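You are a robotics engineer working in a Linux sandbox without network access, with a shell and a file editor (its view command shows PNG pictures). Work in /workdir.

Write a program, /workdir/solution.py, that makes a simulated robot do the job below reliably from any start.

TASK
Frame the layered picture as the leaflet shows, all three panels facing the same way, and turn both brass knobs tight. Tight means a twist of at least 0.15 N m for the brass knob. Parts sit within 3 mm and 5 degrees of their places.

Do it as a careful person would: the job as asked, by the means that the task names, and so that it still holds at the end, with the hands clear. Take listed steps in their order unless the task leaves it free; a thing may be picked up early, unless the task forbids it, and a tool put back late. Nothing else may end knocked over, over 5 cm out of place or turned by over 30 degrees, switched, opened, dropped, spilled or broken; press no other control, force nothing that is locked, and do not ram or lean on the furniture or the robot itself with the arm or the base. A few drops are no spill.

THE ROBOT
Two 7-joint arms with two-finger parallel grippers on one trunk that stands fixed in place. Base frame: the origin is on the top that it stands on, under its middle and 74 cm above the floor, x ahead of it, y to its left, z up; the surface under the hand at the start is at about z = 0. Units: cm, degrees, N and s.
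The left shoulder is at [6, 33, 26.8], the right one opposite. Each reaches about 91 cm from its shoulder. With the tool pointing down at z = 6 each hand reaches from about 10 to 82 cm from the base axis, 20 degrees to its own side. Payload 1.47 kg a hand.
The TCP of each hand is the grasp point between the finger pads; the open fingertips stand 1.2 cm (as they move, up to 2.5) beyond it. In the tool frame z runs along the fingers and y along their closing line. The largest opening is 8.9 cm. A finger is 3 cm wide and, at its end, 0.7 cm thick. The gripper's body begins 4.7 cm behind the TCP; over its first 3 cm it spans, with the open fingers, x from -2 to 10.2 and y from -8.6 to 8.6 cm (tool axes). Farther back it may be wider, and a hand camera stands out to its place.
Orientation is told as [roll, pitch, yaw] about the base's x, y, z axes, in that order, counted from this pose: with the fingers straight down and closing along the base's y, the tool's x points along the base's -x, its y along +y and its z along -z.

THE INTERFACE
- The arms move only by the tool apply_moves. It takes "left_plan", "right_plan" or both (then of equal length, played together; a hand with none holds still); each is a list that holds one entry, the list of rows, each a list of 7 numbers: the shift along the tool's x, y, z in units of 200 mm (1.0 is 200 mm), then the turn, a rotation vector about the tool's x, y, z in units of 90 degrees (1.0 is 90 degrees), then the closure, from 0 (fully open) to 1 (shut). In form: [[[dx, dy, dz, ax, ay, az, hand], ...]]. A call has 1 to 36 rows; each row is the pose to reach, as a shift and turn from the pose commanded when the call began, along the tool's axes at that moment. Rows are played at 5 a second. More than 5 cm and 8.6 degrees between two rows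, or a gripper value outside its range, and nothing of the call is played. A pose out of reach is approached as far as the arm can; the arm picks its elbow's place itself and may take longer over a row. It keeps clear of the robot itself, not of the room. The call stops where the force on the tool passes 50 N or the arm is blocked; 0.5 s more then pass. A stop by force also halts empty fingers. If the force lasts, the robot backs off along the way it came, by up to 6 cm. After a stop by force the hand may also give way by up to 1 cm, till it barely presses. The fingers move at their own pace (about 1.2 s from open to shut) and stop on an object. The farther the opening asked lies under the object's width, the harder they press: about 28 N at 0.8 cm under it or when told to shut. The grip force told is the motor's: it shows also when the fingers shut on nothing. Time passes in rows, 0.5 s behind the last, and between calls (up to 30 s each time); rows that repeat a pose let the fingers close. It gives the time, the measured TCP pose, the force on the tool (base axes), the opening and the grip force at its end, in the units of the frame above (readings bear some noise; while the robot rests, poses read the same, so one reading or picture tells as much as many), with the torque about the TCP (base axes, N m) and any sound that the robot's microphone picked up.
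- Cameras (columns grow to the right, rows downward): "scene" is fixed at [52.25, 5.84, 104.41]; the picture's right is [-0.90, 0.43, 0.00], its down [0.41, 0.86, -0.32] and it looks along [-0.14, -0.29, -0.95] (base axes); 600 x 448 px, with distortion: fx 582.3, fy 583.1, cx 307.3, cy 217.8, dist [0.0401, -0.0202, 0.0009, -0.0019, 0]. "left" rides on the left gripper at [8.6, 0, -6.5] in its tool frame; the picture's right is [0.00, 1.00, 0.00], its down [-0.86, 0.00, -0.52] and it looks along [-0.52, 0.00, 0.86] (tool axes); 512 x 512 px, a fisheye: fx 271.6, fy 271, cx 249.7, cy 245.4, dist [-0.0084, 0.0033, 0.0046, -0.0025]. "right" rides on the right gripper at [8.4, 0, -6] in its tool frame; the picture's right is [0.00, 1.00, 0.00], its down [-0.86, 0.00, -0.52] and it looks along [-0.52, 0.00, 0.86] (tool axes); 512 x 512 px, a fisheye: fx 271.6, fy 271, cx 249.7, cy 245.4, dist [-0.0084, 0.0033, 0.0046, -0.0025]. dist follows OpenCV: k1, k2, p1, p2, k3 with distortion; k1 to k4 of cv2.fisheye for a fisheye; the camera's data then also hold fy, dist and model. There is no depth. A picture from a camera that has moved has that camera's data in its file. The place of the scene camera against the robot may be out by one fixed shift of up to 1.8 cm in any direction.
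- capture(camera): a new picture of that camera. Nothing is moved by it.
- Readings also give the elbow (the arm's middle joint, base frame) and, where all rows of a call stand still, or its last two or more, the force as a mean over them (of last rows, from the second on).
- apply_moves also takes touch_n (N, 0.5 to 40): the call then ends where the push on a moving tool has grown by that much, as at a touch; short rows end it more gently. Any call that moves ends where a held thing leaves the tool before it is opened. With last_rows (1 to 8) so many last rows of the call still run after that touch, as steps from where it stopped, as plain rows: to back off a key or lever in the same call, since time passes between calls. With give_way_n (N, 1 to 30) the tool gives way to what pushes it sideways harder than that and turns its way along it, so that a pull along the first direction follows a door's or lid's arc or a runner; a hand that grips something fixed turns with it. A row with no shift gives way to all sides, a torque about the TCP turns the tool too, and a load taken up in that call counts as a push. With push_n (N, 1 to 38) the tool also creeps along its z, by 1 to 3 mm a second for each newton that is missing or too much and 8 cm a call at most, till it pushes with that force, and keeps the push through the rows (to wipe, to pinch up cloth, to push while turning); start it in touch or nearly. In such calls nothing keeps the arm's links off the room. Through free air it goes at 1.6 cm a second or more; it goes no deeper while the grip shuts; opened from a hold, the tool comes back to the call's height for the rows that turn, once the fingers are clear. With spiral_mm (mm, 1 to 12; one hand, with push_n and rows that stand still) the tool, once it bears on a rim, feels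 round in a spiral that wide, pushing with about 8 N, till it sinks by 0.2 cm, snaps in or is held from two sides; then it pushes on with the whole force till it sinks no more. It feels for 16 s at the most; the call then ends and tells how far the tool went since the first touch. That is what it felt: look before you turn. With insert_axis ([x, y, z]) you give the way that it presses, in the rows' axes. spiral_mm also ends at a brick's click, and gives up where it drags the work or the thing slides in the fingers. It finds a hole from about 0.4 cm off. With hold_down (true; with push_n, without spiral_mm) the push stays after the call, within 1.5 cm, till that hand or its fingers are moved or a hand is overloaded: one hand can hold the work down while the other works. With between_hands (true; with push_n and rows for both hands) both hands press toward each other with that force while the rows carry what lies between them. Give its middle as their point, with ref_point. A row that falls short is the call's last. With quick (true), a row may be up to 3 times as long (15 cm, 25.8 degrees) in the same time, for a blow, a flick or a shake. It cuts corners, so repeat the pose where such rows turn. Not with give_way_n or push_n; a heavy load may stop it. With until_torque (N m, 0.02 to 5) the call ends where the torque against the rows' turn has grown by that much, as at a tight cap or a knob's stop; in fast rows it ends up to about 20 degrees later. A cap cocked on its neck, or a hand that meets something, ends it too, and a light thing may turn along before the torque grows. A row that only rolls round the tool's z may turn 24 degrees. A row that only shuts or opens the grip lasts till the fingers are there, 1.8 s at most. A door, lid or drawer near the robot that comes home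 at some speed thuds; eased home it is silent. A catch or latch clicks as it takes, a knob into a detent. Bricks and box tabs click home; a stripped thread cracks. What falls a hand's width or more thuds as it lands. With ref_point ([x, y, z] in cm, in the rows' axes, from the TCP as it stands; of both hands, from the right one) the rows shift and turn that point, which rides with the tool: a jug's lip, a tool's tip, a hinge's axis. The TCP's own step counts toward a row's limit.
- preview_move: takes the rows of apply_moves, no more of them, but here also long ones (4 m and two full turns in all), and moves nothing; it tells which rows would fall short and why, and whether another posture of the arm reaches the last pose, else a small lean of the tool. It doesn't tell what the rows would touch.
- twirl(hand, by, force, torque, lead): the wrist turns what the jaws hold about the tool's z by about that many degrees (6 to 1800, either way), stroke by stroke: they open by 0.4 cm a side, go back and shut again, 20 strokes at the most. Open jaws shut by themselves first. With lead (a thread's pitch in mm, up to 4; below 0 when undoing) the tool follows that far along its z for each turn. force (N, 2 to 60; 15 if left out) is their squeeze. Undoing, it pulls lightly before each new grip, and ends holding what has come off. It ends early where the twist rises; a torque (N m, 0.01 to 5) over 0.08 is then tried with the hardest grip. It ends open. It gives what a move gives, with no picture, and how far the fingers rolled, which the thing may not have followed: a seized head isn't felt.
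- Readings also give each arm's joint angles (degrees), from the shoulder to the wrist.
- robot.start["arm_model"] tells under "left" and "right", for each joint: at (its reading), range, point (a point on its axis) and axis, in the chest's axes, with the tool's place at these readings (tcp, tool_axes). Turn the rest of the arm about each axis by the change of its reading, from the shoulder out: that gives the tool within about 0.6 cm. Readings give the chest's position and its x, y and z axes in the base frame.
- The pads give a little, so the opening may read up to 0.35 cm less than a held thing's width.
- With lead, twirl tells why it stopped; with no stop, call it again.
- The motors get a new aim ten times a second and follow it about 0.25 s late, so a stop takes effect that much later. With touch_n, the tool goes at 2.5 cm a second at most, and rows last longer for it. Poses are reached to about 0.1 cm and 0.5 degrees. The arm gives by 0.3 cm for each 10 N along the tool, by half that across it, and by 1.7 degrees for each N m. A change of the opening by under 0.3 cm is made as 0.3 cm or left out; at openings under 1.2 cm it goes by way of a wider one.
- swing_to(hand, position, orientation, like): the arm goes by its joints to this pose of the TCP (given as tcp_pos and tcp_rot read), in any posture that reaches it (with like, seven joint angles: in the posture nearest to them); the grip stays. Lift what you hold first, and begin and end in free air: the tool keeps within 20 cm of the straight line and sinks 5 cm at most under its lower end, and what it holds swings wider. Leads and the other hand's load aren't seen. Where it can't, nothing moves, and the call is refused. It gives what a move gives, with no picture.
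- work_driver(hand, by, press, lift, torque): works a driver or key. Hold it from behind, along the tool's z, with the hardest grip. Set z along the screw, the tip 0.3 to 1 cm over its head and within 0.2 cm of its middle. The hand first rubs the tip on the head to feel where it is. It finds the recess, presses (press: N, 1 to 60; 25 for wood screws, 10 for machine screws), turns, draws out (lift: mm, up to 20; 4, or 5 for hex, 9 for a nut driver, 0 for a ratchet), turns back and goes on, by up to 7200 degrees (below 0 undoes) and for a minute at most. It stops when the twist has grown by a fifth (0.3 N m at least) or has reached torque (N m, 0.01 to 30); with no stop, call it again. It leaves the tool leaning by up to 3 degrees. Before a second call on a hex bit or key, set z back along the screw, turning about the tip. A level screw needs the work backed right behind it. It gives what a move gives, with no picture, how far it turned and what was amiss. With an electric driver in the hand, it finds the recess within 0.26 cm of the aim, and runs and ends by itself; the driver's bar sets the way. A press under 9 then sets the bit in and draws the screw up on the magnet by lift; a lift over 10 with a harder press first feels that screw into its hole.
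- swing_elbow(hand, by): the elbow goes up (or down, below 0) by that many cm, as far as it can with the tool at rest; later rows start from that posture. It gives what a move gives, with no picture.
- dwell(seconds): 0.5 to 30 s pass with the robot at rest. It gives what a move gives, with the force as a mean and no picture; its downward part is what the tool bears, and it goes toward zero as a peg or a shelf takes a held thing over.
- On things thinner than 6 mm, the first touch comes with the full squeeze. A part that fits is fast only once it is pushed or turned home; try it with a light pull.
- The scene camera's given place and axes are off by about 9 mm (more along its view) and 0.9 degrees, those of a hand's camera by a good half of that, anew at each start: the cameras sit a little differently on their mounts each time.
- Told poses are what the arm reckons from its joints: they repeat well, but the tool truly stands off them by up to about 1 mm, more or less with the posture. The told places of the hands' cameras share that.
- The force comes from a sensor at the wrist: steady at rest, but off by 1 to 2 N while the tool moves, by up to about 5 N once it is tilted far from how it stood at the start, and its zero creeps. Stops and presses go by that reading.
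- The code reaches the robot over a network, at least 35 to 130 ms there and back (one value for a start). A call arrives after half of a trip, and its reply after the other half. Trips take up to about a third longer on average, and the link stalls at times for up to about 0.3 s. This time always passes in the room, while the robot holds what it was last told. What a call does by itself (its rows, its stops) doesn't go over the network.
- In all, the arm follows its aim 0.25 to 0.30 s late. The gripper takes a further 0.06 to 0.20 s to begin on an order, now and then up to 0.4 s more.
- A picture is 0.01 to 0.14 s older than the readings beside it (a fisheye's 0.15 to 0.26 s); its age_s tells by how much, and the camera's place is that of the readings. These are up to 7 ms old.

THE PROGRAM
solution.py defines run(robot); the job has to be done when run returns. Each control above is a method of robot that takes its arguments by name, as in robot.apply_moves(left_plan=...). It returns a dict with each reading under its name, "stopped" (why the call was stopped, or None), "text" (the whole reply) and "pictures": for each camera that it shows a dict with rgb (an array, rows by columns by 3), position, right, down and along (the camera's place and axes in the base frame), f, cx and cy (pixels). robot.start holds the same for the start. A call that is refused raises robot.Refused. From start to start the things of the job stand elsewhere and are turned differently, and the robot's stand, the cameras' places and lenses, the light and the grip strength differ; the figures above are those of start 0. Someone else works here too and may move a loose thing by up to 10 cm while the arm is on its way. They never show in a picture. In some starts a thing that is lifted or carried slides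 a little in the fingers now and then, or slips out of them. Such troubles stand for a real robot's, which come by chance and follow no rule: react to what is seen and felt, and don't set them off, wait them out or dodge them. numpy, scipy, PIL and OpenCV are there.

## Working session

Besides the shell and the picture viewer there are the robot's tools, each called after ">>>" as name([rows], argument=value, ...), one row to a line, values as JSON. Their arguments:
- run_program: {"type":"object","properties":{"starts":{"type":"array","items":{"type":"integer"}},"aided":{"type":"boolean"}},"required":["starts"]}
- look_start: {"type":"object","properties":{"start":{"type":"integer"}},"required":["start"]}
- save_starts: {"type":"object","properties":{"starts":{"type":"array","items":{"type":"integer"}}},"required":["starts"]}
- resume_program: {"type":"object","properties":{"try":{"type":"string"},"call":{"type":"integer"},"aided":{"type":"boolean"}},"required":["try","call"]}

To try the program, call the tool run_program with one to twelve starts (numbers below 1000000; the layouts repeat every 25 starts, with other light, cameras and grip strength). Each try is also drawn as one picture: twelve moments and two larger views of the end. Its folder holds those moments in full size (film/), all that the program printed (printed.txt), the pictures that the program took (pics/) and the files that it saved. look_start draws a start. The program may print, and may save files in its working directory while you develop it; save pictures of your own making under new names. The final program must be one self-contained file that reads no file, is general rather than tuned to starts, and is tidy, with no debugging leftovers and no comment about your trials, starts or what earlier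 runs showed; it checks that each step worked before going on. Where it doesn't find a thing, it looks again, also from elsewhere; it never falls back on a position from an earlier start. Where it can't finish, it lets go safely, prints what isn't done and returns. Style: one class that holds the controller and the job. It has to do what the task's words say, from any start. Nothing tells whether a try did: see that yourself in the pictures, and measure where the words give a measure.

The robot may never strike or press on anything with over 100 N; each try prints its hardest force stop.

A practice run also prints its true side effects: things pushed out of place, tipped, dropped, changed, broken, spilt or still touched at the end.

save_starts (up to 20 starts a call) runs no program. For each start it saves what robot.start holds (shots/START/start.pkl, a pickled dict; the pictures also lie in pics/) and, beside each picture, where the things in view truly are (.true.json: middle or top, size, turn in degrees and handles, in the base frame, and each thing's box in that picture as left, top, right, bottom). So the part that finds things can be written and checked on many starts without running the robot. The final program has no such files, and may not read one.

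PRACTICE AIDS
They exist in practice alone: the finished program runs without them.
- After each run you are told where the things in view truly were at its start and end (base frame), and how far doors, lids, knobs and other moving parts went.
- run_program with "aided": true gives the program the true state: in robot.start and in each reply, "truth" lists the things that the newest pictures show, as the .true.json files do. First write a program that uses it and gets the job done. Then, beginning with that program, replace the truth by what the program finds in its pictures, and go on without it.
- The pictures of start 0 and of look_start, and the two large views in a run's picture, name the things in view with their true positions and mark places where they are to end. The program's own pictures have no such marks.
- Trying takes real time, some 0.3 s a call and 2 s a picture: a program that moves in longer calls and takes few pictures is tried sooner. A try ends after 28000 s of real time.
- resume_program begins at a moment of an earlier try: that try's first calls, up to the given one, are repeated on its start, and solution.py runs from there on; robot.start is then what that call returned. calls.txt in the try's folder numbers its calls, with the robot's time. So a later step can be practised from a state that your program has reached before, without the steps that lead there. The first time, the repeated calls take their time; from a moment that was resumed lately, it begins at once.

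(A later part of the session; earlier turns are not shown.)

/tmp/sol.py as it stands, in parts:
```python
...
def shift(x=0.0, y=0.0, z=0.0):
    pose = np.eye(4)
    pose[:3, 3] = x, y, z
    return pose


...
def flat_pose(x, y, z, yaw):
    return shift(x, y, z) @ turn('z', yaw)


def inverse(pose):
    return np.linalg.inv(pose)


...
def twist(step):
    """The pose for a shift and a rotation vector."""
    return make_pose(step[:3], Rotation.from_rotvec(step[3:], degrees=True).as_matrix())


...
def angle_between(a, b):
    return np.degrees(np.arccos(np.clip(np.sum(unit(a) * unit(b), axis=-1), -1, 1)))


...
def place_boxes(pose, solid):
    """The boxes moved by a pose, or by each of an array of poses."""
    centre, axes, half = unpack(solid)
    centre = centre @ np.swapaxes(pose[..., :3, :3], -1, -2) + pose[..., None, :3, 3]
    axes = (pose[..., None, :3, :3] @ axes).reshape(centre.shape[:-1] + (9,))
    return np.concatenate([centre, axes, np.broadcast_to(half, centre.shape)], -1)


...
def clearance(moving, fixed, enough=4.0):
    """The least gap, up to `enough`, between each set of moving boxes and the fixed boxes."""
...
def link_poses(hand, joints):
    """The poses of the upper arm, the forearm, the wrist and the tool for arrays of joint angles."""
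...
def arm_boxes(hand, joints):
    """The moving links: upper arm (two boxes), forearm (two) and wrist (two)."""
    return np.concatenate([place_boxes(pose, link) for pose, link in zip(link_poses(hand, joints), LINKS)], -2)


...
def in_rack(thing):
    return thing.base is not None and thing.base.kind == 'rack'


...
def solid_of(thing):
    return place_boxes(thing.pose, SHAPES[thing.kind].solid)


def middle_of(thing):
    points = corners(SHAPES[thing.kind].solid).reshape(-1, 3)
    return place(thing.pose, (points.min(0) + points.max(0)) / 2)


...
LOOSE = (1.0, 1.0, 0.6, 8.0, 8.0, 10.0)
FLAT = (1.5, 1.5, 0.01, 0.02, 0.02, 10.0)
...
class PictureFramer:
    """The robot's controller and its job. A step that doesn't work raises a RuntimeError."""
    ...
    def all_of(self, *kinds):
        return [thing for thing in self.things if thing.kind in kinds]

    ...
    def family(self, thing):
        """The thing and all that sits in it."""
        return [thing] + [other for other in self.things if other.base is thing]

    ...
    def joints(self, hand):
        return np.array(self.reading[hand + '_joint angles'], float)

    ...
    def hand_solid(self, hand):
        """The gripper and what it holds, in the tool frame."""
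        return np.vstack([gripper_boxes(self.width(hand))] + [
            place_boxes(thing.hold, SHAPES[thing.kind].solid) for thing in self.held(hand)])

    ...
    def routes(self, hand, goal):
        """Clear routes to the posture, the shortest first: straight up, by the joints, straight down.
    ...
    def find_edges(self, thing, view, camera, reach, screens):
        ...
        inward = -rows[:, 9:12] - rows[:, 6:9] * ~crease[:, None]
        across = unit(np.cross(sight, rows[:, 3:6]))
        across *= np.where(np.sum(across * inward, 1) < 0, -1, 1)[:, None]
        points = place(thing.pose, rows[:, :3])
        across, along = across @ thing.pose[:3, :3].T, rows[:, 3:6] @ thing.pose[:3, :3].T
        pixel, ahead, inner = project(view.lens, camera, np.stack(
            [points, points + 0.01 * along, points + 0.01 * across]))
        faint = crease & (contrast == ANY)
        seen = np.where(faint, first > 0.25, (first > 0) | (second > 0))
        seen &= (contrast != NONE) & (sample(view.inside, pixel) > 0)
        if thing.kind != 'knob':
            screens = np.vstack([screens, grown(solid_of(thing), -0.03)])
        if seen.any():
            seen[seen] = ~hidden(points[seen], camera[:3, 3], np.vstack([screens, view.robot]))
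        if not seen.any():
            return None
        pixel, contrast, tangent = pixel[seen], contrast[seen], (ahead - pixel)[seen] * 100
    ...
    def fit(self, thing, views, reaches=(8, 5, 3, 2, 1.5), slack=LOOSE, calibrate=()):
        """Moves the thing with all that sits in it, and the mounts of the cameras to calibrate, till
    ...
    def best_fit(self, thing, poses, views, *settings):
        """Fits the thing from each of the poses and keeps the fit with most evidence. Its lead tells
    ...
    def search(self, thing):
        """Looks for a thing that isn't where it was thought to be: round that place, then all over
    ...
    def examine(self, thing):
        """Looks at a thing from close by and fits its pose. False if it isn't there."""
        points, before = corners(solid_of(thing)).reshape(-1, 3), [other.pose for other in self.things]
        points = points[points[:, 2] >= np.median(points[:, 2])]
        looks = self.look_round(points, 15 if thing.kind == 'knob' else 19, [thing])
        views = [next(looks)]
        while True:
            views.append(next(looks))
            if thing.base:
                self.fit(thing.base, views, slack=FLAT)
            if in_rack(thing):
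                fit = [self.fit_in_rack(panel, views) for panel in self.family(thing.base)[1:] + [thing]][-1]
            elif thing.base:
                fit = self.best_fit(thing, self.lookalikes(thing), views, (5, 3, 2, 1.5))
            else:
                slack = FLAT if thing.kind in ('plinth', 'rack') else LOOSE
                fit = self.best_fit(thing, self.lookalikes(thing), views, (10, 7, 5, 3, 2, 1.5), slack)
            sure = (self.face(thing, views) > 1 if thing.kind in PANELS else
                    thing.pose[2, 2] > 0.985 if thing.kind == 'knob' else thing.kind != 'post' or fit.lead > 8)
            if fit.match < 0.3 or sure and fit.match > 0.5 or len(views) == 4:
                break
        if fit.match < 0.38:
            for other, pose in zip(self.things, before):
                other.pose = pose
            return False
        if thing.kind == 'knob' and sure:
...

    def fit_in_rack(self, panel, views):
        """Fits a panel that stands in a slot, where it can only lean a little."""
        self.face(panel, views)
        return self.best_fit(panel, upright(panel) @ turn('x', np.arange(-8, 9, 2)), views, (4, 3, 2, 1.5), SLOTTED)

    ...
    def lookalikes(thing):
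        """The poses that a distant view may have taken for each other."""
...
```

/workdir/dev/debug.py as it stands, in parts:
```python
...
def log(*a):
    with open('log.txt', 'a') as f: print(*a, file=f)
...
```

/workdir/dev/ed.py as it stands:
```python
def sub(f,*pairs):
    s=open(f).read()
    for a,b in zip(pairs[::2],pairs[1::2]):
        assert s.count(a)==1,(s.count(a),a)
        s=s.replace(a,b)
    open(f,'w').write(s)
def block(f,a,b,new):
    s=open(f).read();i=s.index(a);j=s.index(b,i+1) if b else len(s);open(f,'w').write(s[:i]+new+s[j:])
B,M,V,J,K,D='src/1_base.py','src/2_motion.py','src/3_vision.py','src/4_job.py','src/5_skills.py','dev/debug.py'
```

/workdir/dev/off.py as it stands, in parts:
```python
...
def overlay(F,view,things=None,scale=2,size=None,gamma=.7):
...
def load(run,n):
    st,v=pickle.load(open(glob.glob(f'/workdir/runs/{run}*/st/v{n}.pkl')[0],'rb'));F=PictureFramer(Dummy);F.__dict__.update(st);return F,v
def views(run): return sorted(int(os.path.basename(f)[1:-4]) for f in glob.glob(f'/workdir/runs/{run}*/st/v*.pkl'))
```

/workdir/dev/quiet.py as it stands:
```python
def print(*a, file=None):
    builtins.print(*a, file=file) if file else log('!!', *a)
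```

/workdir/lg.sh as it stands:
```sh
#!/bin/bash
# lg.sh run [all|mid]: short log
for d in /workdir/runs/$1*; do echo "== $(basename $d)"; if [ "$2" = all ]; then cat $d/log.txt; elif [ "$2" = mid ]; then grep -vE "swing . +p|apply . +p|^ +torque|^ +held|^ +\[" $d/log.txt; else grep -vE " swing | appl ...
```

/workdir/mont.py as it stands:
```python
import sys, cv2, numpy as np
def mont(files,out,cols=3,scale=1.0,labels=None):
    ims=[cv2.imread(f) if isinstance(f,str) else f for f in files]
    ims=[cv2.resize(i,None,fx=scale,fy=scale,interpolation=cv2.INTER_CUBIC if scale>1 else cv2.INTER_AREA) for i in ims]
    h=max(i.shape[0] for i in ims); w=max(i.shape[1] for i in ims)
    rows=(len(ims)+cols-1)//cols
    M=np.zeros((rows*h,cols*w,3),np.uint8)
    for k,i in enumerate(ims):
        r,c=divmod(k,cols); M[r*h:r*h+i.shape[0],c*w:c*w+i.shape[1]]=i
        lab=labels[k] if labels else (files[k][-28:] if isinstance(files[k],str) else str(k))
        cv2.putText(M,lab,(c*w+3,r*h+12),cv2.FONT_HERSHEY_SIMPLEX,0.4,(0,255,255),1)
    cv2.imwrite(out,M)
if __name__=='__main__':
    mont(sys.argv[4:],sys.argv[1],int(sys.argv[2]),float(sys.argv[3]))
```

```bash
cd /workdir && cat > dev/moved.py <<'E'
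exec(open('/workdir/dev/off.py').read())
for d in sorted(glob.glob('/workdir/runs/'+sys.argv[1])):
    run=os.path.basename(d); last={}
    for n in views(run):
        F,v=load(run,n)
        for u in F.reading.get('truth') or []:
            if u['name'].split()[-1] in ('leaflet','plinth','rack','board'):
                c=np.r_[u['centre'][:2],u['yaw']/5]
                if u['name'] in last and np.abs(c-last[u['name']][0]).max()>.3: print(run,last[u['name']][1],n,u['name'],c-last[u['name']][0])
                last[u['name']]=c,n
E
python3 dev/moved.py '039*'; ./lg.sh 039_start819 all | sed -n '/#642 pick/,/#670 exam/p' | grep -v held | cut -c1-170 | head -40
```

```text
039_start819 645 654 picture plinth [ 0.  -1.8 -1.2]
 #642 pick knob right cost1.4 lean8 [-15. 26. 8. 104. 3. 56. 48.] grasp [2.1 0 .3] [-1. 0 0]
 #643 t1137 swing r p[59.77 -38.16 9.9] F[-1. .5 .3] w4.0 
 #645 ref knob m0.69 seen14 [0 -.01 -.01 0 0 0] err[.1 .1 .03] tilt 98.2/100
 #646 t1139 apply r p[59.79 -38.13 9.93] F[-1.2 .4 .1] w4.0 
 #647 t1143 apply r {'touch_n': 5} p[59.34 -37.4 3.28] F[-1. .7 .5] w4.0 
 #648 t1144 apply r p[59.34 -37.4 3.29] F[-1.2 .7 .7] w2.6 
 #649 t1145 apply r {'touch_n': 15} p[59.27 -37.38 3.91] F[-1.7 .8 -.6] w2.6 
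 #650 t1149 apply r {'touch_n': 10} p[59.79 -38.11 9.96] F[-1.1 .8 -.8] w2.6 
 #650 put knob final=False cost2.7 lean60 [-47. 52. 22. 84. 34. 82. -134.]
 #651 t1154 swing r p[59. -43.81 21.61] F[-1.2 .6 -.3] w2.6 
 #652 t1155 apply r p[59.03 -43.91 6.62] F[-.9 .6 .1] w2.6 
 #654 ref knob m0.77 seen11 [.25 0 .07 -.06 0 0] err[.09 -.18 .06] tilt 30.0/33
 #655 t1162 apply r {'touch_n': 5} p[59.01 -38.51 3.31] F[-1.3 .3 -.3] w2.6 
 #656 t1164 apply r {'touch_n': 4} p[59.07 -38.52 2.86] F[-1.3 .5 .5] w2.6 STOP row 7: touch
 #657 t1165 apply r p[58.99 -38.54 2.86] F[-1.2 .4 .6] w4.0 
 #658 t1166 apply r p[58.89 -43.65 6.56] F[-1.3 .7 .5] w4.0 
 #659 t1168 apply r p[58.83 -43.56 11.53] F[-1.3 .7 .2] w4.0 
 #660 t1169 swing r p[62.52 -43.92 8.63] F[-.9 .5 .3] w4.0 
 #661 t1170 swing r p[69.88 -43.28 13.38] F[-1.4 1.2 -.3] w4.0 
 #662 t1171 apply r p[69.91 -43.23 8.47] F[-1.5 .6 .4] w4.0 
 #665 t1174 swing r p[65.63 -41.28 13.27] F[-.8 .7 .3] w4.0 
 #668 t1181 swing r p[65.55 -43.13 11.44] F[-1.3 .8 0] w4.0 
 #670 examine knob m0.75 lead0.0 [59.12 -38.06 1.16] err[.12 -.06 -.04] tilt .0/0
```

```bash
cd /workdir && sed -n '650,653p' runs/039_start819/calls.txt | cut -c1-300; cat > t8.py <<'E'
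exec(open('/workdir/dev/off.py').read())
st,t,w=pickle.load(open('runs/039_start819/st/p650.pkl','rb'));F=PictureFramer(Dummy);F.__dict__.update(st)
r=next(F.routes('right',w.joints)); print(F.joints('right'),r)
q=np.vstack([np.linspace(F.joints('right'),r[0][0],12),np.linspace(r[0][0],r[1][0],4)])
fr=np.vstack([solid_of(u) for u in F.family(F.plinth)])
solid=np.concatenate([arm_boxes('right',q),place_boxes(link_poses('right',q)[3],F.hand_solid('right'))],1)
for k in range(len(q)):
    c=clearance(solid[k][:,None],fr,10); print(link_poses('right',q[k])[3][:3,3],c.argmin(),c.min().round(2), solid[k][c.argmin()][:3])
E
python3 t8.py; python3 dev/moved.py '03[0-3]*'
```

```text
650 1148.6 s apply_moves
651 1153.8 s swing_to
652 1155.4 s apply_moves
653 1156.5 s dwell
[-12.9  25.6   5.9 104.2   4.5  55.5  47. ] [(array([ -49.29,   39.03,   24.5 ,   81.63,   36.58,   93.47, -124.06]), False), (array([ -46.62,   52.38,   21.69,   83.53,   33.62,   82.03, -133.75]), True)]
[ 59.82 -38.13   9.93] 12 3.25 [ 55.95 -41.48  14.97]
[ 59.49 -38.61  10.04] 12 2.68 [ 56.42 -43.11  14.71]
[ 59.22 -39.    10.31] 15 2.51 [ 60.87 -42.58  23.48]
[ 59.02 -39.33  10.75] 15 2.89 [ 60.84 -43.95  23.57]
[ 58.9  -39.63  11.39] 16 2.55 [ 55.98 -43.49  21.39]
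[ 58.84 -39.95  12.22] 16 3.17 [ 55.86 -45.51  21.37]
[ 58.85 -40.31  13.27] 16 3.64 [ 55.94 -47.43  21.28]
[ 58.89 -40.75  14.52] 14 4.18 [ 59.61 -44.94  19.57]
[ 58.96 -41.29  15.99] 14 3.62 [ 59.53 -45.93  20.65]
[ 59.03 -41.98  17.66] 14 3.43 [ 59.43 -47.02  21.9 ]
[ 59.05 -42.83  19.53] 13 3.56 [ 54.35 -46.35  23.66]
[ 59.   -43.86  21.59] 9 4.85 [ 56.97 -44.52  21.96]
[ 59.   -43.86  21.59] 9 4.85 [ 56.97 -44.52  21.96]
[ 59.41 -44.14  16.68] 11 2.97 [ 56.34 -47.13  18.39]
[ 59.41 -44.14  11.66] 13 2.52 [ 54.34 -48.54  14.19]
[ 59.   -43.86   6.59] 13 2.09 [ 53.95 -48.28   9.14]
```

```bash
cd /workdir && ls -d runs/*/st | cut -d/ -f2 | cut -d_ -f1 | uniq -c | tr '\n' ' '; grep -l "has been moved" runs/*/log.txt; cat > t8.py <<'E'
exec(open('/workdir/dev/off.py').read())
R=[]
for d in sorted(glob.glob('/workdir/runs/039*'))[:6]:
    run=os.path.basename(d); C=[l.split() for l in open(d+'/calls.txt')]; vs=views(run)
    for a,b in zip(vs,vs[1:]):
        if b-a==3 and C[a][3]=='swing_to' and a>29:
            qa,qb=(load(run,n)[0].joints('right') for n in (a,b))
            R.append((np.abs(qb-qa).max(),np.abs(qb-qa).argmax(),float(C[a][1])-float(C[a-1][1])))
R=np.array(sorted(R)); print(R[::4].T.round(1))
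E
python3 t8.py
```

```text
runs/027_start403/log.txt
[[  0.    0.    0.1  13.4  16.2  18.6  21.6  22.6  24.8  26.4  27.9  30.7  31.9  32.4  33.3  34.   35.7  38.1  39.4  40.   40.3  40.5  41.7  43.1  46.7  48.1  48.7
   51.5  55.5  57.7  61.4  64.1  70.1  71.5  72.8  79.9  87.4  92.   96.6 103.5 111.5 115.9 126.2 136.  158.5 192.4]
 [  0.    0.    3.    2.    6.    1.    5.    3.    1.    0.    3.    6.    0.    6.    1.    0.    0.    1.    6.    1.    6.    3.    3.    0.    3.    0.    0.
    1.    6.    6.    3.    6.    3.    6.    6.    6.    6.    3.    6.    6.    6.    6.    6.    6.    6.    6. ]
 [  1.7   5.2   2.    1.2   8.8   1.7   2.1   2.8   1.6   2.5   1.4   1.5   1.6   2.4   2.4   1.8   1.5   2.5   1.9   2.5   2.5   1.7   1.9   1.9   2.1   1.9   3.
    3.4   2.   31.9   3.1   2.6   2.4   2.3   2.4   2.6  32.6   9.9   3.1   3.1   3.1  11.    4.6   3.7  10.7   4.9]]
```

```bash
cd /workdir && ./lg.sh 027_start403 | grep -B6 "has been moved" | cut -c1-150 | head -10; cat > t8.py <<'E'
exec(open('/workdir/dev/off.py').read())
import re
for d in sorted(glob.glob('/workdir/runs/03[39]*')+glob.glob('/workdir/runs/027*')):
    run=os.path.basename(d); last=None; log=open(d+'/log.txt').read()
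    picks=[int(m) for m in re.findall(r' #(\d+) put ',log)]
    known={}
    for n in views(run):
        F,v=load(run,n); tr=F.reading.get('truth') or []
        for u in tr:
            k=known.setdefault(u['name'],[]); c=np.array(u['centre'])
            if all(np.linalg.norm(c-a[0])>.5 for a in k):
                if n>30 and c[2]<9.5 and not any(t.hand for t in F.things) and not any(last-25<p<=n for p in picks):
                    a=min(k,key=lambda a:np.linalg.norm(c-a[0])) if k else None
                    if a and abs(c[2]-a[0][2])<1: print(run,n,F.reading['time_s'],u['name'],c-a[0],u['yaw']-a[1])
                k.append((c,u['yaw']))
        last=n
E
python3 t8.py
```

```text
 #565 level_out
 #570 ref sky False m0.26 seen62 [-.03 -.09 0 -.04 0 -.05] err[-.04 -.33 0] tilt .0/0
 #571 put sky final=False cost0.6 lean30 [-13. 21. 5. 96. -20 87. -35.]
 #574 ref sky m0.51 seen64 [.34 -.01 0 .44 .01 -.2] err[.05 -.04 .04] tilt .4/0
 #574 ref rack False m0.23 seen50 [0 -.02 0 0 0 -.01] 
 #580 examine rack m0.65 lead0.0 [49.75 -48.72 1.2] 
!! Trying again: the rack has been moved.Traceback (most recent call last):
  File "/workdir/t8.py", line 15, in <module>
    k.append((c,u['yaw']))
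                ~^^^^^^^
KeyError: 'yaw'
```

```bash
cd /workdir && sed -i "s/u\['yaw'\]/u.get('yaw',0)/g" t8.py && python3 t8.py | head -40
```

```text
027_start402 336 537.1 brass knob [-4.4  3.5  0. ] 2.0
027_start402 402 790.4 brass knob [-0.5  0.3  0. ] -8.0
027_start408 332 668.8 brass knob [-4.5 -6.6  0. ] 6.0
033_start501 373 573.8 scarf [-0.5  0.6 -0.2] 0
033_start506 559 988.1 brass knob [-1.   0.4  0. ] -15.0
033_start506 630 1133.8 brass knob [0.2 0.5 0. ] -6.0
039_start801 292 475.3 scarf [-0.5  0.6 -0.2] 0
039_start810 331 549.9 brass knob [-6.6  0.1  0. ] 3.0
039_start819 440 782.9 brass knob [-9.   1.2  0. ] 1.0
039_start819 909 1568.7 brass knob [-9.7 -4.6 -0.8] 182.0
039_start819 1289 2162.1 brass knob [-6.4 -1.6  0. ] -51.0
```

```bash
cd /workdir && ./lg.sh 039_start817 all | sed -n '/#156 ref plinth/,/#190 /p' | grep -v held | cut -c1-100 | sed 's/apply r//; s/w4.6[0-9]*//' | head -36; cat > dev/hops.py <<'E'
import glob,re,sys,os
for d in sorted(glob.glob('/workdir/runs/'+sys.argv[1])):
    out=[]; cur=None
    for l in open(d+'/log.txt'):
        m=re.match(r' #\d+ put (\w+) final=True cost\S+ lean(\d+)',l)
        if m: cur=[m[1],m[2],0]; out.append(cur)
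        elif re.match(r' #\d+ (examine|put|pick|find)|!!',l): cur=None
        elif cur and ("{'touch_n': 7}" in l if cur[0]!='knob' else "{'touch_n': 3}" in l): cur[2]+=1
    print(os.path.basename(d)[:3]+d[-3:],*[f'{k[0]}{a}:{n}' for k,a,n in out if k in('post','rail','knob')],end=' | ')
E
python3 dev/hops.py '03[3589]*'
```

```text
 #156 ref plinth m0.80 seen69 [.01 0 0 0 0 .03] err[.01 .05 0] tilt .0/0
 #157 t258  p[44.69 -48.37 16.38] F[.4 .5 -.9] w4.59 
 #158 t259  p[44.67 -48.38 15.99] F[.3 .3 -.7] w4.59 
 #159 t260  p[44.76 -48.45 15.95] F[.2 .4 -.9] w4.59 
 #160 t261  p[44.66 -48.39 15.94] F[0 .5 -.8] w4.59 
 #161 t262  p[44.66 -48.39 15.93] F[.2 .5 -.8] w4.59 
 #162 t263  p[44.76 -48.44 16.02] F[.2 .4 -1.] w4.59 
 #163 t264  {'touch_n': 4} p[44.78 -48.45 15.75] F[.6 .5 .2] w4.59 STOP row 5: touch
 #164 t268  {'touch_n': 7} p[44.79 -48.59 15.71] F[.9 .9 .2] w4.59 STOP row 15: touch
 #165 t269  p[44.62 -48.64 16.08] F[.7 .7 -1.3] w4.59 
 #166 t270  p[44.66 -48.6 15.91] F[.4 .6 -.9] w4.59 
 #167 t271  p[44.71 -48.51 15.89] F[.4 .5 -.9] w4.59 
 #168 t272  p[44.71 -48.52 15.9] F[.5 .6 -.9] w4.59 
 #169 t273  {'touch_n': 4} p[44.72 -48.51 15.75] F[0 .4 0] w4.59 STOP row 5: touch
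 #170 t277  {'touch_n': 7} p[44.76 -48.53 15.75] F[.9 .8 .2] w4.59 STOP row 14: touch
 #171 t278  p[44.76 -48.54 16.21] F[-.1 .7 -1.] w4.59 
 #172 t279  p[44.78 -48.34 15.94] F[.2 .6 -.9] w4.59 
 #173 t280  p[44.77 -48.34 15.94] F[.2 .5 -1.] w4.59 
 #174 t281  p[44.84 -48.26 15.93] F[0 .8 -1.] w4.59 
 #175 t281  p[44.84 -48.27 15.93] F[.1 .9 -1.] w4.59 
 #176 t283  {'touch_n': 4} p[44.86 -48.28 15.75] F[-.2 1. .1] w4.59 STOP row 4: touch
 #177 t286  {'touch_n': 7} p[44.82 -48.41 15.72] F[.5 .8 0] w4.59 STOP row 15: touch
 #178 t287  p[44.76 -48.52 16.12] F[.3 .5 -1.2] w4.59 
 #179 t289  p[44.49 -48.63 15.89] F[.4 .7 -.4] w4.59 
 #180 t290  p[44.63 -48.42 15.86] F[.2 .6 -.8] w4.59 
 #181 t290  p[44.56 -48.55 15.83] F[.5 .5 -1.] w4.59 
 #182 t291  p[44.62 -48.44 15.95] F[.5 .9 -.5] w4.59 
 #183 t292  p[44.7 -48.51 15.89] F[.2 .7 -.6] w4.59 
 #184 t294  {'touch_n': 4} p[44.72 -48.51 15.7] F[-.1 .7 .3] w4.59 STOP row 5: touch
 #185 t297  {'touch_n': 7} p[44.72 -48.54 15.69] F[.6 .4 0] w4.59 STOP row 14: touch
 #186 t298  p[44.65 -48.5 16.19] F[.5 .4 -1.3] w4.59 
 #187 t300  p[44.56 -48.36 15.96] F[.3 .3 -.9] w4.59 
 #188 t301  p[44.55 -48.35 15.97] F[.5 .1 -.8] w4.59 
 #189 t302  p[44.62 -48.43 15.92] F[.3 .7 -.9] w4.59 
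 #190 t302  p[44.62 -48.42 15.99] F[.3 1. -.9] w4.59 
033500 p15:0 p30:0 r0:0 k0:1 k0:1 | 033501 p45:0 p30:0 r0:0 k0:1 k0:1 | 033503 p60:0 p15:0 r0:0 k0:1 k0:1 | 033506 p45:0 p15:1 r0:0 k0:1 k0:1 | 033510 p75:0 p15:0 r0:0 k0:1 k0:1 | 033512 p75:2 p15:0 r0:0 k0:0 k0:1 k0:0 k0:1 | 033516 p30:0 p0:0 r0:0 k0:1 k0:1 | 033517 p60:0 p15:0 r0:0 k0:1 k0:1 | 033519 p60:1 p60:1 r0:0 k0:1 k0:1 | 033521 p30:0 p15:0 r0:0 k0:2 k0:1 | 033522 p60:0 p0:1 r0:0 k0:1 k0:1 | 033524 p60:9 p0:0 r0:0 k0:1 k0:1 | 035602 p60:1 p0:0 r15:0 k0:1 k0:1 | 035604 p60:0 p45:0 p30:1 r0:0 k0:1 k0:1 | 035605 p90:8 p0:0 | 035607 p45:0 p45:0 r0:0 k0:0 k0:1 k0:1 | 035608 p60:0 p15:0 r0:0 k0:1 k0:1 | 035609 p60:0 p0:0 r0:0 k0:1 k0:13 | 035611 p60:0 p60:0 r0:0 k0:1 k0:1 | 035613 p45:0 p15:1 r0:0 k0:1 k0:1 | 035614 p0:0 p0:0 r0:0 k0:1 k0:1 | 035615 p60:1 p0:0 r0:0 k0:1 k0:1 | 035618 p60:0 p30:0 r0:0 r0:0 k0:1 k0:1 | 035623 p0:13 p1:0 p18:0 p0:0 r0:0 k0:0 k0:1 k0:1 | 038700 p15:0 p15:0 p22:0 | 038701 p60:0 p56:1 p0:0 | 038702 p60:3 p0:0 | 038703 p60:1 p15:0 | 038707 p45:0 p45:0 | 038709 p60:1 p0:0 | 038711 p60:0 p60:1 | 038713 p60:1 p45:0 | 038716 p30:0 p0:0 | 038720 p90:0 p15:0 | 038722 p60:1 p0:0 p0:13 p1:13 p1:13 | 038724 p60:1 p0:0 | 039800 p15:0 p30:0 r0:0 k0:1 k0:1 | 039801 p45:1 p30:0 r0:0 r0:0 k0:0 k0:1 k0:1 | 039803 p60:3 p15:0 r0:0 k0:1 k0:1 | 039805 p90:5 p0:0 r0:0 k0:1 k0:1 | 039806 p45:0 p15:0 r0:0 k0:1 k0:1 | 039810 p75:1 p15:0 r0:0 k0:1 k0:1 | 039812 p60:1 p15:0 r0:0 k0:1 k0:1 | 039816 p30:1 p0:0 r0:0 k0:1 k0:1 | 039817 p60:1 p15:13 p15:13 p18:13 p15:0 r0:0 k0:1 k0:1 | 039819 p60:0 p60:0 r0:0 k0:0 k0:1 k0:0 k0:0 k0:0 k0:0 k0:0 k0:0 | 039821 p30:1 p15:0 r0:0 k0:2 k0:1 | 039822 p60:1 p0:0 | 
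```

```bash
cd /workdir && ./lg.sh 039_start812 | grep -B3 -A3 "no longer" | cut -c1-150; cat > t8.py <<'E'
exec(open('/workdir/dev/off.py').read())
run='039_start817'; vs=views(run); print([n for n in vs if 116<n<160])
ims=[]
for ns in ([n for n in vs if 116<n<=128],[n for n in vs if 132<n<=141]):
    V=[load(run,n)[1] for n in ns]; F,_=load(run,ns[0]); p=[t for t in F.all_of('post') if not t.done][0]
    print(middle_of(p),angle_between(p.pose[:3,2],Z),np.degrees(np.arctan2(p.pose[1,0],p.pose[0,0])))
    T=flat_pose(63.8,-51.3,1.5,16)@shift(-.2)
    for pose in F.lookalikes(p)+[T,T@flat_pose(.4,0,0,180)]:
        p.pose=pose; f=F.fit(p,V,(10,7,5,3,2,1.5)); print(f'{f.match:.2f} {f.evidence:.1f} {f.seen:.0f}',middle_of(p),angle_between(p.pose[:3,2],Z).round(1),np.degrees(np.arctan2(p.pose[1,0],p.pose[0,0])).round())
    p.pose=T
    ims+=[overlay(F,v,[p],2,(260,300)) for v in V]
cv2.imwrite('v/a.png',np.hstack(ims))
E
python3 t8.py
```

```text
 #61 examine post m0.50 lead23.0 [72.83 -64.9 2.08] err[-.17 -.2 .28] tilt 90.6/87
 #61 pick post right cost3.1 lean17 [-16. 62. -8. 44. -9. 69. -136.] grasp [2.45 0 6.4] [-.97 0 .26]
 #66 ref post False m0.31 seen61 [0 -.01 .02 .06 .01 0] err[-.15 -.21 .28] tilt 90.6/87
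!! Trying again: the post is no longer where it was.
 #76 examine post m0.52 lead32.0 [72.78 -64.93 1.92] err[-.22 -.23 .12] tilt 89.9/87
 #76 pick post right cost2.9 lean17 [-20 60 1. 49. -18. 67. 48.] grasp [2.45 0 6.4] [-.97 0 .26]
 #79 ref post False m0.30 seen72 [0 0 -.07 -.09 -.01 0] err[-.27 -.18 .12] tilt 89.9/87
!! Trying again: the post is no longer where it was.
 #89 examine post m0.71 lead47.2 [72.94 -64.74 1.75] err[-.06 -.04 -.05] tilt 86.8/87
 #89 pick post right cost1.7 lean20 [-21. 62. 4. 46. -24. 66. -128.] grasp [2.14 0 7.98] [-.97 0 .26]
 #94 ref post m0.56 seen64 [0 -.01 .04 -.2 -.03 -.01] err[-.06 -.08 -.04] tilt 86.8/87
[119, 122, 125, 128, 132, 135, 138, 141, 145, 153, 156]
[ 63.92 -51.51   8.55] 3.1666958376419587 17.390390093817825
0.31 -4.1 169 [ 63.87 -51.45   8.52] 3.0 16.0
0.47 24.6 173 [ 63.77 -51.54   8.47] 3.1 -164.0
0.65 51.3 166 [ 63.78 -51.24   8.32] 0.1 16.0
0.81 90.7 168 [ 63.77 -51.27   8.35] 0.2 -164.0
[ 63.78 -51.54   8.49] 3.3198563138372346 -163.7095311574824
0.40 8.1 124 [ 63.76 -51.46   8.46] 2.6 -164.0
0.61 33.9 128 [ 63.78 -51.3    8.38] 0.1 16.0
0.62 35.8 129 [ 63.77 -51.29   8.38] 0.5 16.0
0.76 63.3 121 [ 63.8  -51.27   8.37] 0.0 -164.0
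```

View /workdir/v/a.png

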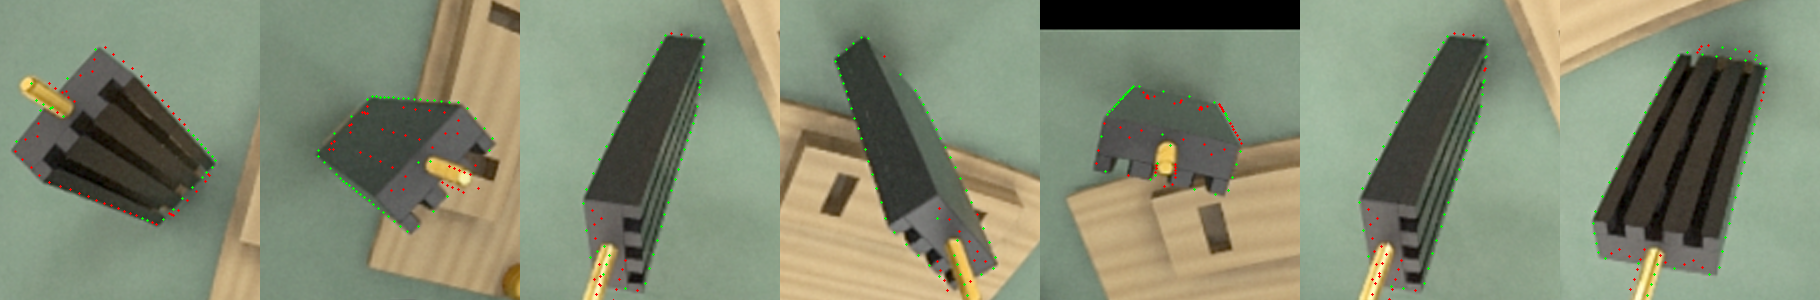

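```bash
cd /workdir && python3 - <<'E'
exec(open('/workdir/dev/ed.py').read())
sub(K,"""            if thing.base:
                self.fit(thing.base, views, slack=FLAT)
            if in_rack(thing):
                fit = [self.fit_in_rack(panel, views) for panel in self.family(thing.base)[1:] + [thing]][-1]
            elif thing.base:
                fit = self.best_fit(thing, self.lookalikes(thing), views, (5, 3, 2, 1.5))
            else:
                slack = FLAT if thing.kind in ('plinth', 'rack') else LOOSE
                fit = self.best_fit(thing, self.lookalikes(thing), views, (10, 7, 5, 3, 2, 1.5), slack)
""","""            fit = self.fit_closely(thing, views)
""","""    def fit_in_rack(self, panel, views):
""","""    def fit_closely(self, thing, views):
        \"\"\"Fits a thing whose pose is roughly known, and its base, to near views.\"\"\"
        if thing.base:
            self.fit(thing.base, views, slack=FLAT)
        if in_rack(thing):
            return [self.fit_in_rack(panel, views) for panel in self.family(thing.base)[1:] + [thing]][-1]
        reaches = (5, 3, 2, 1.5) if thing.base else (10, 7, 5, 3, 2, 1.5)
        slack = FLAT if thing.kind in ('plinth', 'rack') else LOOSE
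        return self.best_fit(thing, self.lookalikes(thing), views, reaches, slack)

    def fit_in_rack(self, panel, views):
""")
E
cat > dev/exam.py <<'E'
exec(open('/workdir/dev/off.py').read())
import re
kind=sys.argv[2]; R=[]; t0=time.process_time()
for d in sorted(glob.glob('/workdir/runs/'+sys.argv[1])):
    run=os.path.basename(d); vs=views(run); prev=0
    for l in open(d+'/log.txt'):
        m=re.match(r' *#(\d+) (examine|INSTALL|refresh|find_again|put) (\w+) ?(\w*)',l)
        if not m: continue
        n=int(m[1]); ns=[k for k in vs if prev<k<=n]; prev=n
        if m.groups()[1:]!=('examine',kind,'True'): continue
        if len(ns)>4: ns=ns[4:]
        F,v1=load(run,ns[0]); G,v2=load(run,ns[1]); V=[v1,v2]
        c=np.array(re.search(r'\[([^\]]*)\]',l)[1].split(),float)
        p=min(F.all_of(kind),key=lambda t:np.linalg.norm(middle_of(t)-c))
        tr=[u for u in G.reading['truth'] if kind in u['name']]
        if not tr: continue
        u=min(tr,key=lambda u:np.linalg.norm(u['centre']-c))
        f=F.fit_closely(p,V); e=np.abs(middle_of(p)-u['centre']).max(); a=abs(angle_between(p.pose[:3,2],Z)-u['tilt']); a=min(a,abs(180-angle_between(p.pose[:3,2],Z)-u['tilt']))
        R.append((f.match,f.evidence,f.lead,e,a))
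        if f.match<.6 or e>.2 or a>2 or f.lead<8 and kind=='post': print(run,n,np.array(R[-1]))
print(len(R),np.mean(R,0),time.process_time()-t0)
E
python3 dev/exam.py '03[389]*' post; python3 - <<'E'
exec(open('/workdir/dev/ed.py').read())
sub(V,"seen = np.where(faint, first > 0.25, (first > 0) | (second > 0))","seen = np.where(faint, (first > 0.25) & (reach < 4), (first > 0) | (second > 0))")
E
python3 dev/exam.py '03[389]*' post
```

```text
033_start501 203 [ 0.34 21.92 22.91  0.05  0.13]
033_start512 60 [ 0.4  23.37 25.21  0.3   1.98]
033_start512 76 [ 0.47 26.31 16.55  0.25  2.67]
033_start522 56 [ 0.46 22.77 17.49  0.35  3.65]
033_start524 167 [ 0.58 24.98 24.04  0.08  1.37]
038_start701 61 [ 0.34 16.42 16.94  0.14  0.77]
038_start713 48 [ 0.5  35.31 24.98  0.03  0.45]
038_start724 52 [ 0.37  2.94 14.25  0.19  4.71]
039_start801 121 [ 0.3  16.47 18.57  0.07  0.49]
039_start812 61 [ 0.44 21.79 12.49  0.39  1.89]
039_start812 76 [ 0.5  28.39 20.56  0.22  2.81]
039_start812 89 [ 0.47 27.34  8.93  0.19  2.3 ]
039_start817 128 [ 0.35  2.23 12.45  0.26  3.69]
039_start817 141 [ 0.5  12.03  2.89  0.32  3.1 ]
039_start822 53 [ 0.6  41.56 11.48  0.13  0.09]
039_start822 76 [ 0.58 54.43 30.28  0.17  0.08]
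169 [ 0.74 46.04 23.34  0.09  0.34] 20.755416971000002
033_start501 203 [ 0.32 10.16 10.78  0.17  0.6 ]
033_start512 60 [ 0.41 20.66 22.5   0.3   2.21]
033_start512 76 [ 0.48 25.01 15.26  0.24  2.68]
033_start522 56 [ 0.46 23.5  18.22  0.32  3.55]
033_start524 167 [ 0.57 23.89 22.42  0.07  1.53]
038_start701 61 [ 0.35 12.98 13.75  0.17  0.94]
038_start713 48 [ 0.53 33.91 23.58  0.03  0.79]
038_start724 52 [0.37 2.94 0.15 0.19 4.71]
039_start801 121 [ 0.33 12.67 14.2   0.06  0.81]
039_start812 61 [ 0.45 17.34  8.04  0.37  1.98]
039_start812 76 [ 0.5  27.17 19.34  0.22  2.94]
039_start817 128 [0.34 0.31 3.72 0.12 2.83]
039_start817 141 [ 0.51 12.62  2.34  0.32  3.01]
039_start822 76 [ 0.59 54.89 30.74  0.17  0.1 ]
169 [ 0.75 45.9  22.96  0.09  0.33] 22.858757095999998
```

```bash
cd /workdir && python3 - <<'E'
exec(open('/workdir/dev/ed.py').read())
sub(K,"""        return self.best_fit(thing, self.lookalikes(thing), views, reaches, slack)

""","""        self.best_fit(thing, self.lookalikes(thing), views, reaches, slack)
        # Shaken a little, a fit that has caught on the wrong edges finds the right ones.
        for steps in np.random.default_rng(0).normal(0, 0.3, (2, 8, 6)) * slack * (np.arange(8) > 0)[:, None]:
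            middle = shift(*middle_of(thing))
            self.best_fit(thing, [middle @ twist(step) @ inverse(middle) @ pose
                                  for step in steps for pose in self.lookalikes(thing)[:2]], views, reaches, slack)
        return self.best_fit(thing, self.lookalikes(thing), views, reaches[-3:], slack)

""")
E
python3 dev/exam.py '03[389]*' post & python3 dev/exam.py '03[39]*' knob > /tmp/a1;  python3 dev/exam.py '03[39]*' rail >> /tmp/a1; wait; cat /tmp/a1
```

```text
033_start501 203 [ 0.35 22.4  24.33  0.05  0.13]
033_start522 56 [ 0.54 40.65 32.48  0.2   1.72]
038_start701 61 [ 0.34 17.03 14.76  0.13  0.35]
038_start713 48 [ 0.51 33.12 24.38  0.05  0.91]
039_start801 121 [ 0.36 13.78 13.28  0.59  0.1 ]
039_start822 53 [ 0.59 41.71 13.81  0.09  0.04]
039_start822 76 [ 0.58 54.48 30.46  0.17  0.07]
169 [ 0.76 47.73 22.6   0.08  0.2 ] 166.59357488199998
033_start500 271 [ 0.71 11.67  0.66  0.04  4.47]
033_start500 392 [0.63 9.12 0.77 0.07 6.41]
033_start500 400 [0.64 9.48 0.33 0.06 2.68]
033_start500 532 [0.49 4.79 0.66 0.08 1.36]
033_start501 413 [ 0.73 12.53  0.99  0.07  4.59]
033_start501 529 [ 0.7  11.58  1.3   0.06  4.29]
033_start501 537 [ 0.82 15.14  1.44  0.07  6.77]
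033_start501 651 [ 0.77 13.81  1.18  0.02  4.85]
033_start503 278 [ 0.74 12.05  0.42  0.14  4.84]
033_start503 392 [0.57 7.4  0.41 0.11 1.39]
033_start503 399 [ 0.77 13.74  0.49  0.09  6.82]
033_start503 512 [0.59 8.07 0.63 0.07 5.45]
033_start506 412 [ 0.62 10.47  0.45  0.8   0.84]
033_start506 533 [ 0.72 12.08  0.52  0.03  8.85]
033_start506 616 [ 0.68 10.81  6.98  0.11  2.89]
033_start506 640 [ 0.67 10.46  7.48  0.09  3.83]
033_start506 670 [ 0.76 12.14  0.07  0.03  5.27]
033_start506 817 [0.49 4.79 0.51 0.1  2.1 ]
033_start510 494 [ 0.78 13.84  1.66  0.07  2.85]
033_start510 617 [0.62 8.76 2.17 0.09 7.76]
033_start510 623 [ 0.74 12.63  0.12  0.04  2.77]
033_start510 739 [0.53 6.22 0.66 0.13 6.97]
033_start512 402 [ 0.76 13.2   0.29  0.08  3.66]
033_start512 472 [ 0.78 13.95  0.86  0.07  8.99]
033_start512 597 [ 0.75 13.04  0.04  0.15  2.15]
033_start512 626 [ 0.8  14.54  0.57  0.06  5.57]
033_start512 748 [ 0.71 11.66  0.58  0.05  3.26]
033_start516 285 [ 0.75 13.19  0.71  0.08  5.03]
033_start516 404 [ 0.67 10.39  0.23  0.14  9.54]
033_start516 451 [ 0.78 13.93  0.11  0.05  7.66]
033_start516 568 [ 0.67 10.65  1.24  0.06  7.96]
033_start517 325 [ 0.79 14.36  1.66  0.05  4.8 ]
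033_start517 449 [0.54 6.38 0.71 0.04 2.73]
033_start517 456 [ 0.77 13.83  0.93  0.05  9.6 ]
033_start517 580 [0.55 6.81 0.51 0.06 5.74]
033_start519 404 [ 0.77 15.74  9.    0.07  4.84]
033_start519 435 [ 0.78 14.04  1.33  0.12  5.37]
033_start519 554 [ 0.69 11.04  0.62  0.04  6.38]
033_start519 561 [ 0.8  14.6   0.99  0.13  3.84]
033_start519 679 [ 0.67 10.63  1.3   0.06  8.81]
033_start521 340 [ 0.52  5.18  1.8   0.09 10.26]
033_start521 372 [ 0.68 10.94  1.49  0.05  5.72]
033_start521 496 [0.51 5.55 0.46 0.21 6.48]
033_start521 503 [ 0.69 11.03  0.29  0.14  5.04]
033_start521 630 [0.53 6.19 0.06 0.11 1.61]
033_start522 367 [ 0.74 12.72  0.82  0.1   7.05]
033_start522 487 [ 0.69 11.22  1.24  0.06  9.24]
033_start522 493 [ 0.71 11.89  2.36  0.07  5.17]
033_start522 518 [ 0.76 13.28  0.63  0.04  2.87]
033_start522 638 [0.64 9.54 2.12 0.07 4.01]
033_start524 367 [ 0.68 10.91  0.43  0.08  4.36]
033_start524 490 [0.65 9.85 0.36 0.1  4.72]
033_start524 496 [ 0.66 10.28  0.93  0.79 10.75]
033_start524 544 [ 0.66 10.27  0.27  0.2   2.03]
033_start524 574 [ 0.74 12.85  0.68  0.14  4.47]
033_start524 696 [0.58 7.78 0.4  0.18 3.53]
039_start800 409 [ 0.69 11.01  0.11  0.06  3.92]
039_start800 416 [ 0.72 11.99  1.44  0.06  4.39]
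039_start800 536 [ 0.72 12.1   1.83  0.1   2.79]
039_start801 361 [ 0.76 13.23  0.28  0.02  2.46]
039_start801 391 [ 0.8  14.51  0.18  0.08  6.55]
039_start801 511 [ 0.68 10.67  0.57  0.06  7.97]
039_start803 310 [ 0.72 12.1   0.33  0.1   2.26]
039_start803 433 [0.58 7.58 0.94 0.03 3.38]
039_start803 440 [ 0.79 14.46  0.03  0.06  3.84]
039_start803 561 [0.62 9.01 0.96 0.09 5.61]
039_start805 298 [ 0.75 13.13  0.26  0.15  3.36]
039_start805 320 [ 0.78 13.9   0.56  0.08  4.37]
039_start805 439 [0.62 8.93 1.04 0.12 4.99]
039_start805 446 [ 0.81 15.02  0.19  0.13  3.33]
039_start805 559 [0.57 7.42 0.41 0.05 5.43]
039_start806 304 [ 0.73 12.4   0.9   0.08  9.  ]
039_start806 430 [ 0.72 12.    0.03  0.05  3.02]
039_start806 444 [ 0.79 15.71  3.8   0.11  4.55]
039_start806 502 [ 0.71 11.77  1.36  0.07  8.41]
039_start806 623 [ 0.69 11.13  0.66  0.04 10.87]
039_start810 319 [ 0.71 11.75  0.46  0.08  2.2 ]
039_start810 346 [ 0.76 13.22  1.07  0.05  4.08]
039_start810 464 [ 0.66 10.08  1.92  0.09 11.06]
039_start810 470 [ 0.78 13.87  1.79  0.11  8.74]
039_start810 585 [0.6  8.31 0.14 0.07 2.89]
039_start812 492 [ 0.8  14.66  1.54  0.05  4.35]
039_start812 606 [ 0.71 11.67  0.04  0.04  3.41]
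039_start816 304 [ 0.81 14.96  4.94  0.23  2.94]
039_start816 340 [ 0.76 13.4   0.74  0.12  7.73]
039_start816 463 [0.64 9.64 0.07 0.16 5.11]
039_start816 469 [ 0.74 12.66  0.46  0.17  2.37]
039_start816 586 [0.58 7.53 0.34 0.11 4.35]
039_start817 654 [ 0.75 13.13  0.46  0.04  6.26]
039_start817 769 [ 0.68 10.89  0.52  0.11  3.29]
039_start817 776 [ 0.79 14.23  0.63  0.06  7.1 ]
039_start817 891 [0.63 9.08 0.13 0.07 5.96]
039_start819 428 [ 0.71 11.78  0.56  0.09  3.57]
039_start819 455 [ 0.72 12.16  0.08  0.17  4.41]
039_start819 478 [ 0.83 15.62  1.51  0.13 11.55]
039_start819 603 [0.61 8.53 1.2  0.11 2.03]
039_start819 615 [ 0.8  15.7   7.74  0.19  3.29]
039_start819 670 [ 0.85 16.07  0.77  0.11  5.43]
039_start819 808 [ 0.82 15.4   0.34  0.06  5.42]
039_start819 953 [ 0.82 15.29  0.33  0.08  5.49]
039_start819 1068 [ 0.83 15.6   0.85  0.11  6.84]
039_start819 1090 [ 0.78 13.91  0.76  0.06  8.42]
039_start819 1205 [ 0.82 15.12  0.85  0.04  5.86]
039_start819 1298 [ 0.8  14.71  1.32  0.14  4.65]
039_start819 1322 [ 0.83 15.46  0.31  0.12  5.05]
039_start821 319 [0.62 9.01 3.64 0.16 2.33]
039_start821 357 [ 0.74 12.85  1.04  0.06  4.66]
039_start821 476 [ 0.59  8.03  0.41  0.1  13.86]
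039_start821 483 [ 0.71 11.3   0.37  0.09  4.48]
039_start821 611 [0.57 7.32 0.85 0.07 1.57]
126 [ 0.71 11.79  1.43  0.1   4.67] 138.23334993400002
033_start501 406 [ 0.73 48.54  0.    0.1   2.01]
033_start516 279 [ 0.77 60.48  0.    0.11  2.68]
039_start801 351 [ 0.71 44.93  0.    0.06  2.82]
039_start812 361 [ 0.67 51.71  0.    0.1   2.74]
47 [ 0.79 64.93  0.    0.08  0.78] 23.123000184000002
```

```bash
cd /workdir && python3 - <<'E'
exec(open('/workdir/dev/ed.py').read())
block(K,"""        self.best_fit(thing, self.lookalikes(thing), views, reaches, slack)
""","    def fit_in_rack","""        fit = self.best_fit(thing, self.lookalikes(thing), views, reaches, slack)
        if thing.kind == 'knob' or fit.match > 0.72:
            return fit
        # Shaken a little, a fit that has caught on the wrong edges finds the right ones.
        for steps in np.random.default_rng(0).normal(0, 0.3, (2, 8, 6)) * slack * (np.arange(8) > 0)[:, None]:
            middle = shift(*middle_of(thing))
            self.best_fit(thing, [middle @ twist(step) @ inverse(middle) @ pose
                                  for step in steps for pose in self.lookalikes(thing)], views, reaches, slack)
        return self.best_fit(thing, self.lookalikes(thing), views, reaches[-3:], slack)

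""")
E
cat > t8.py <<'E'
exec(open('/workdir/dev/off.py').read())
run='039_start801'; vs=views(run)
ns=[n for n in vs if n<=121][-4:]
V=[load(run,n)[1] for n in ns]; F,_=load(run,ns[0]); p=[t for t in F.all_of('post') if not t.done][0]
for k in (2,3,4):
    f=F.fit_closely(p,V[:k]); print(f.match,f.lead,middle_of(p))
cv2.imwrite('v/a.png',np.hstack([overlay(F,v,[p],1.6,(330,330)) for v in V]))
E
python3 t8.py; ./lg.sh 039_start801 | grep -A3 "#121 ex" | cut -c1-140
```

```text
0.3575601263422386 13.281610151429076 [-1.51 10.34  0.66]
0.43898036231917215 31.3371822752271 [-2.14 10.17  1.21]
0.49110210989841746 48.308629197600624 [-2.11 10.2   1.15]
 #121 examine post m0.49 lead54.5 [-2.11 10.2 1.15] err[-.01 0 -.05] tilt 87.9/88
 #121 pick post left cost2.9 lean58 [146. 5. 21. 155. -45. 73. 162.] grasp [1.96 0 9.05] [-.5 0 -.87]
 #127 ref post m0.43 seen69 [0 .03 -.01 .3 .01 .01] err[0 -.01 -.05] tilt 87.9/88
 #132 put post final=True cost1.6 lean30 [59. 57. 3. 38. -19. 109. -35.]
```

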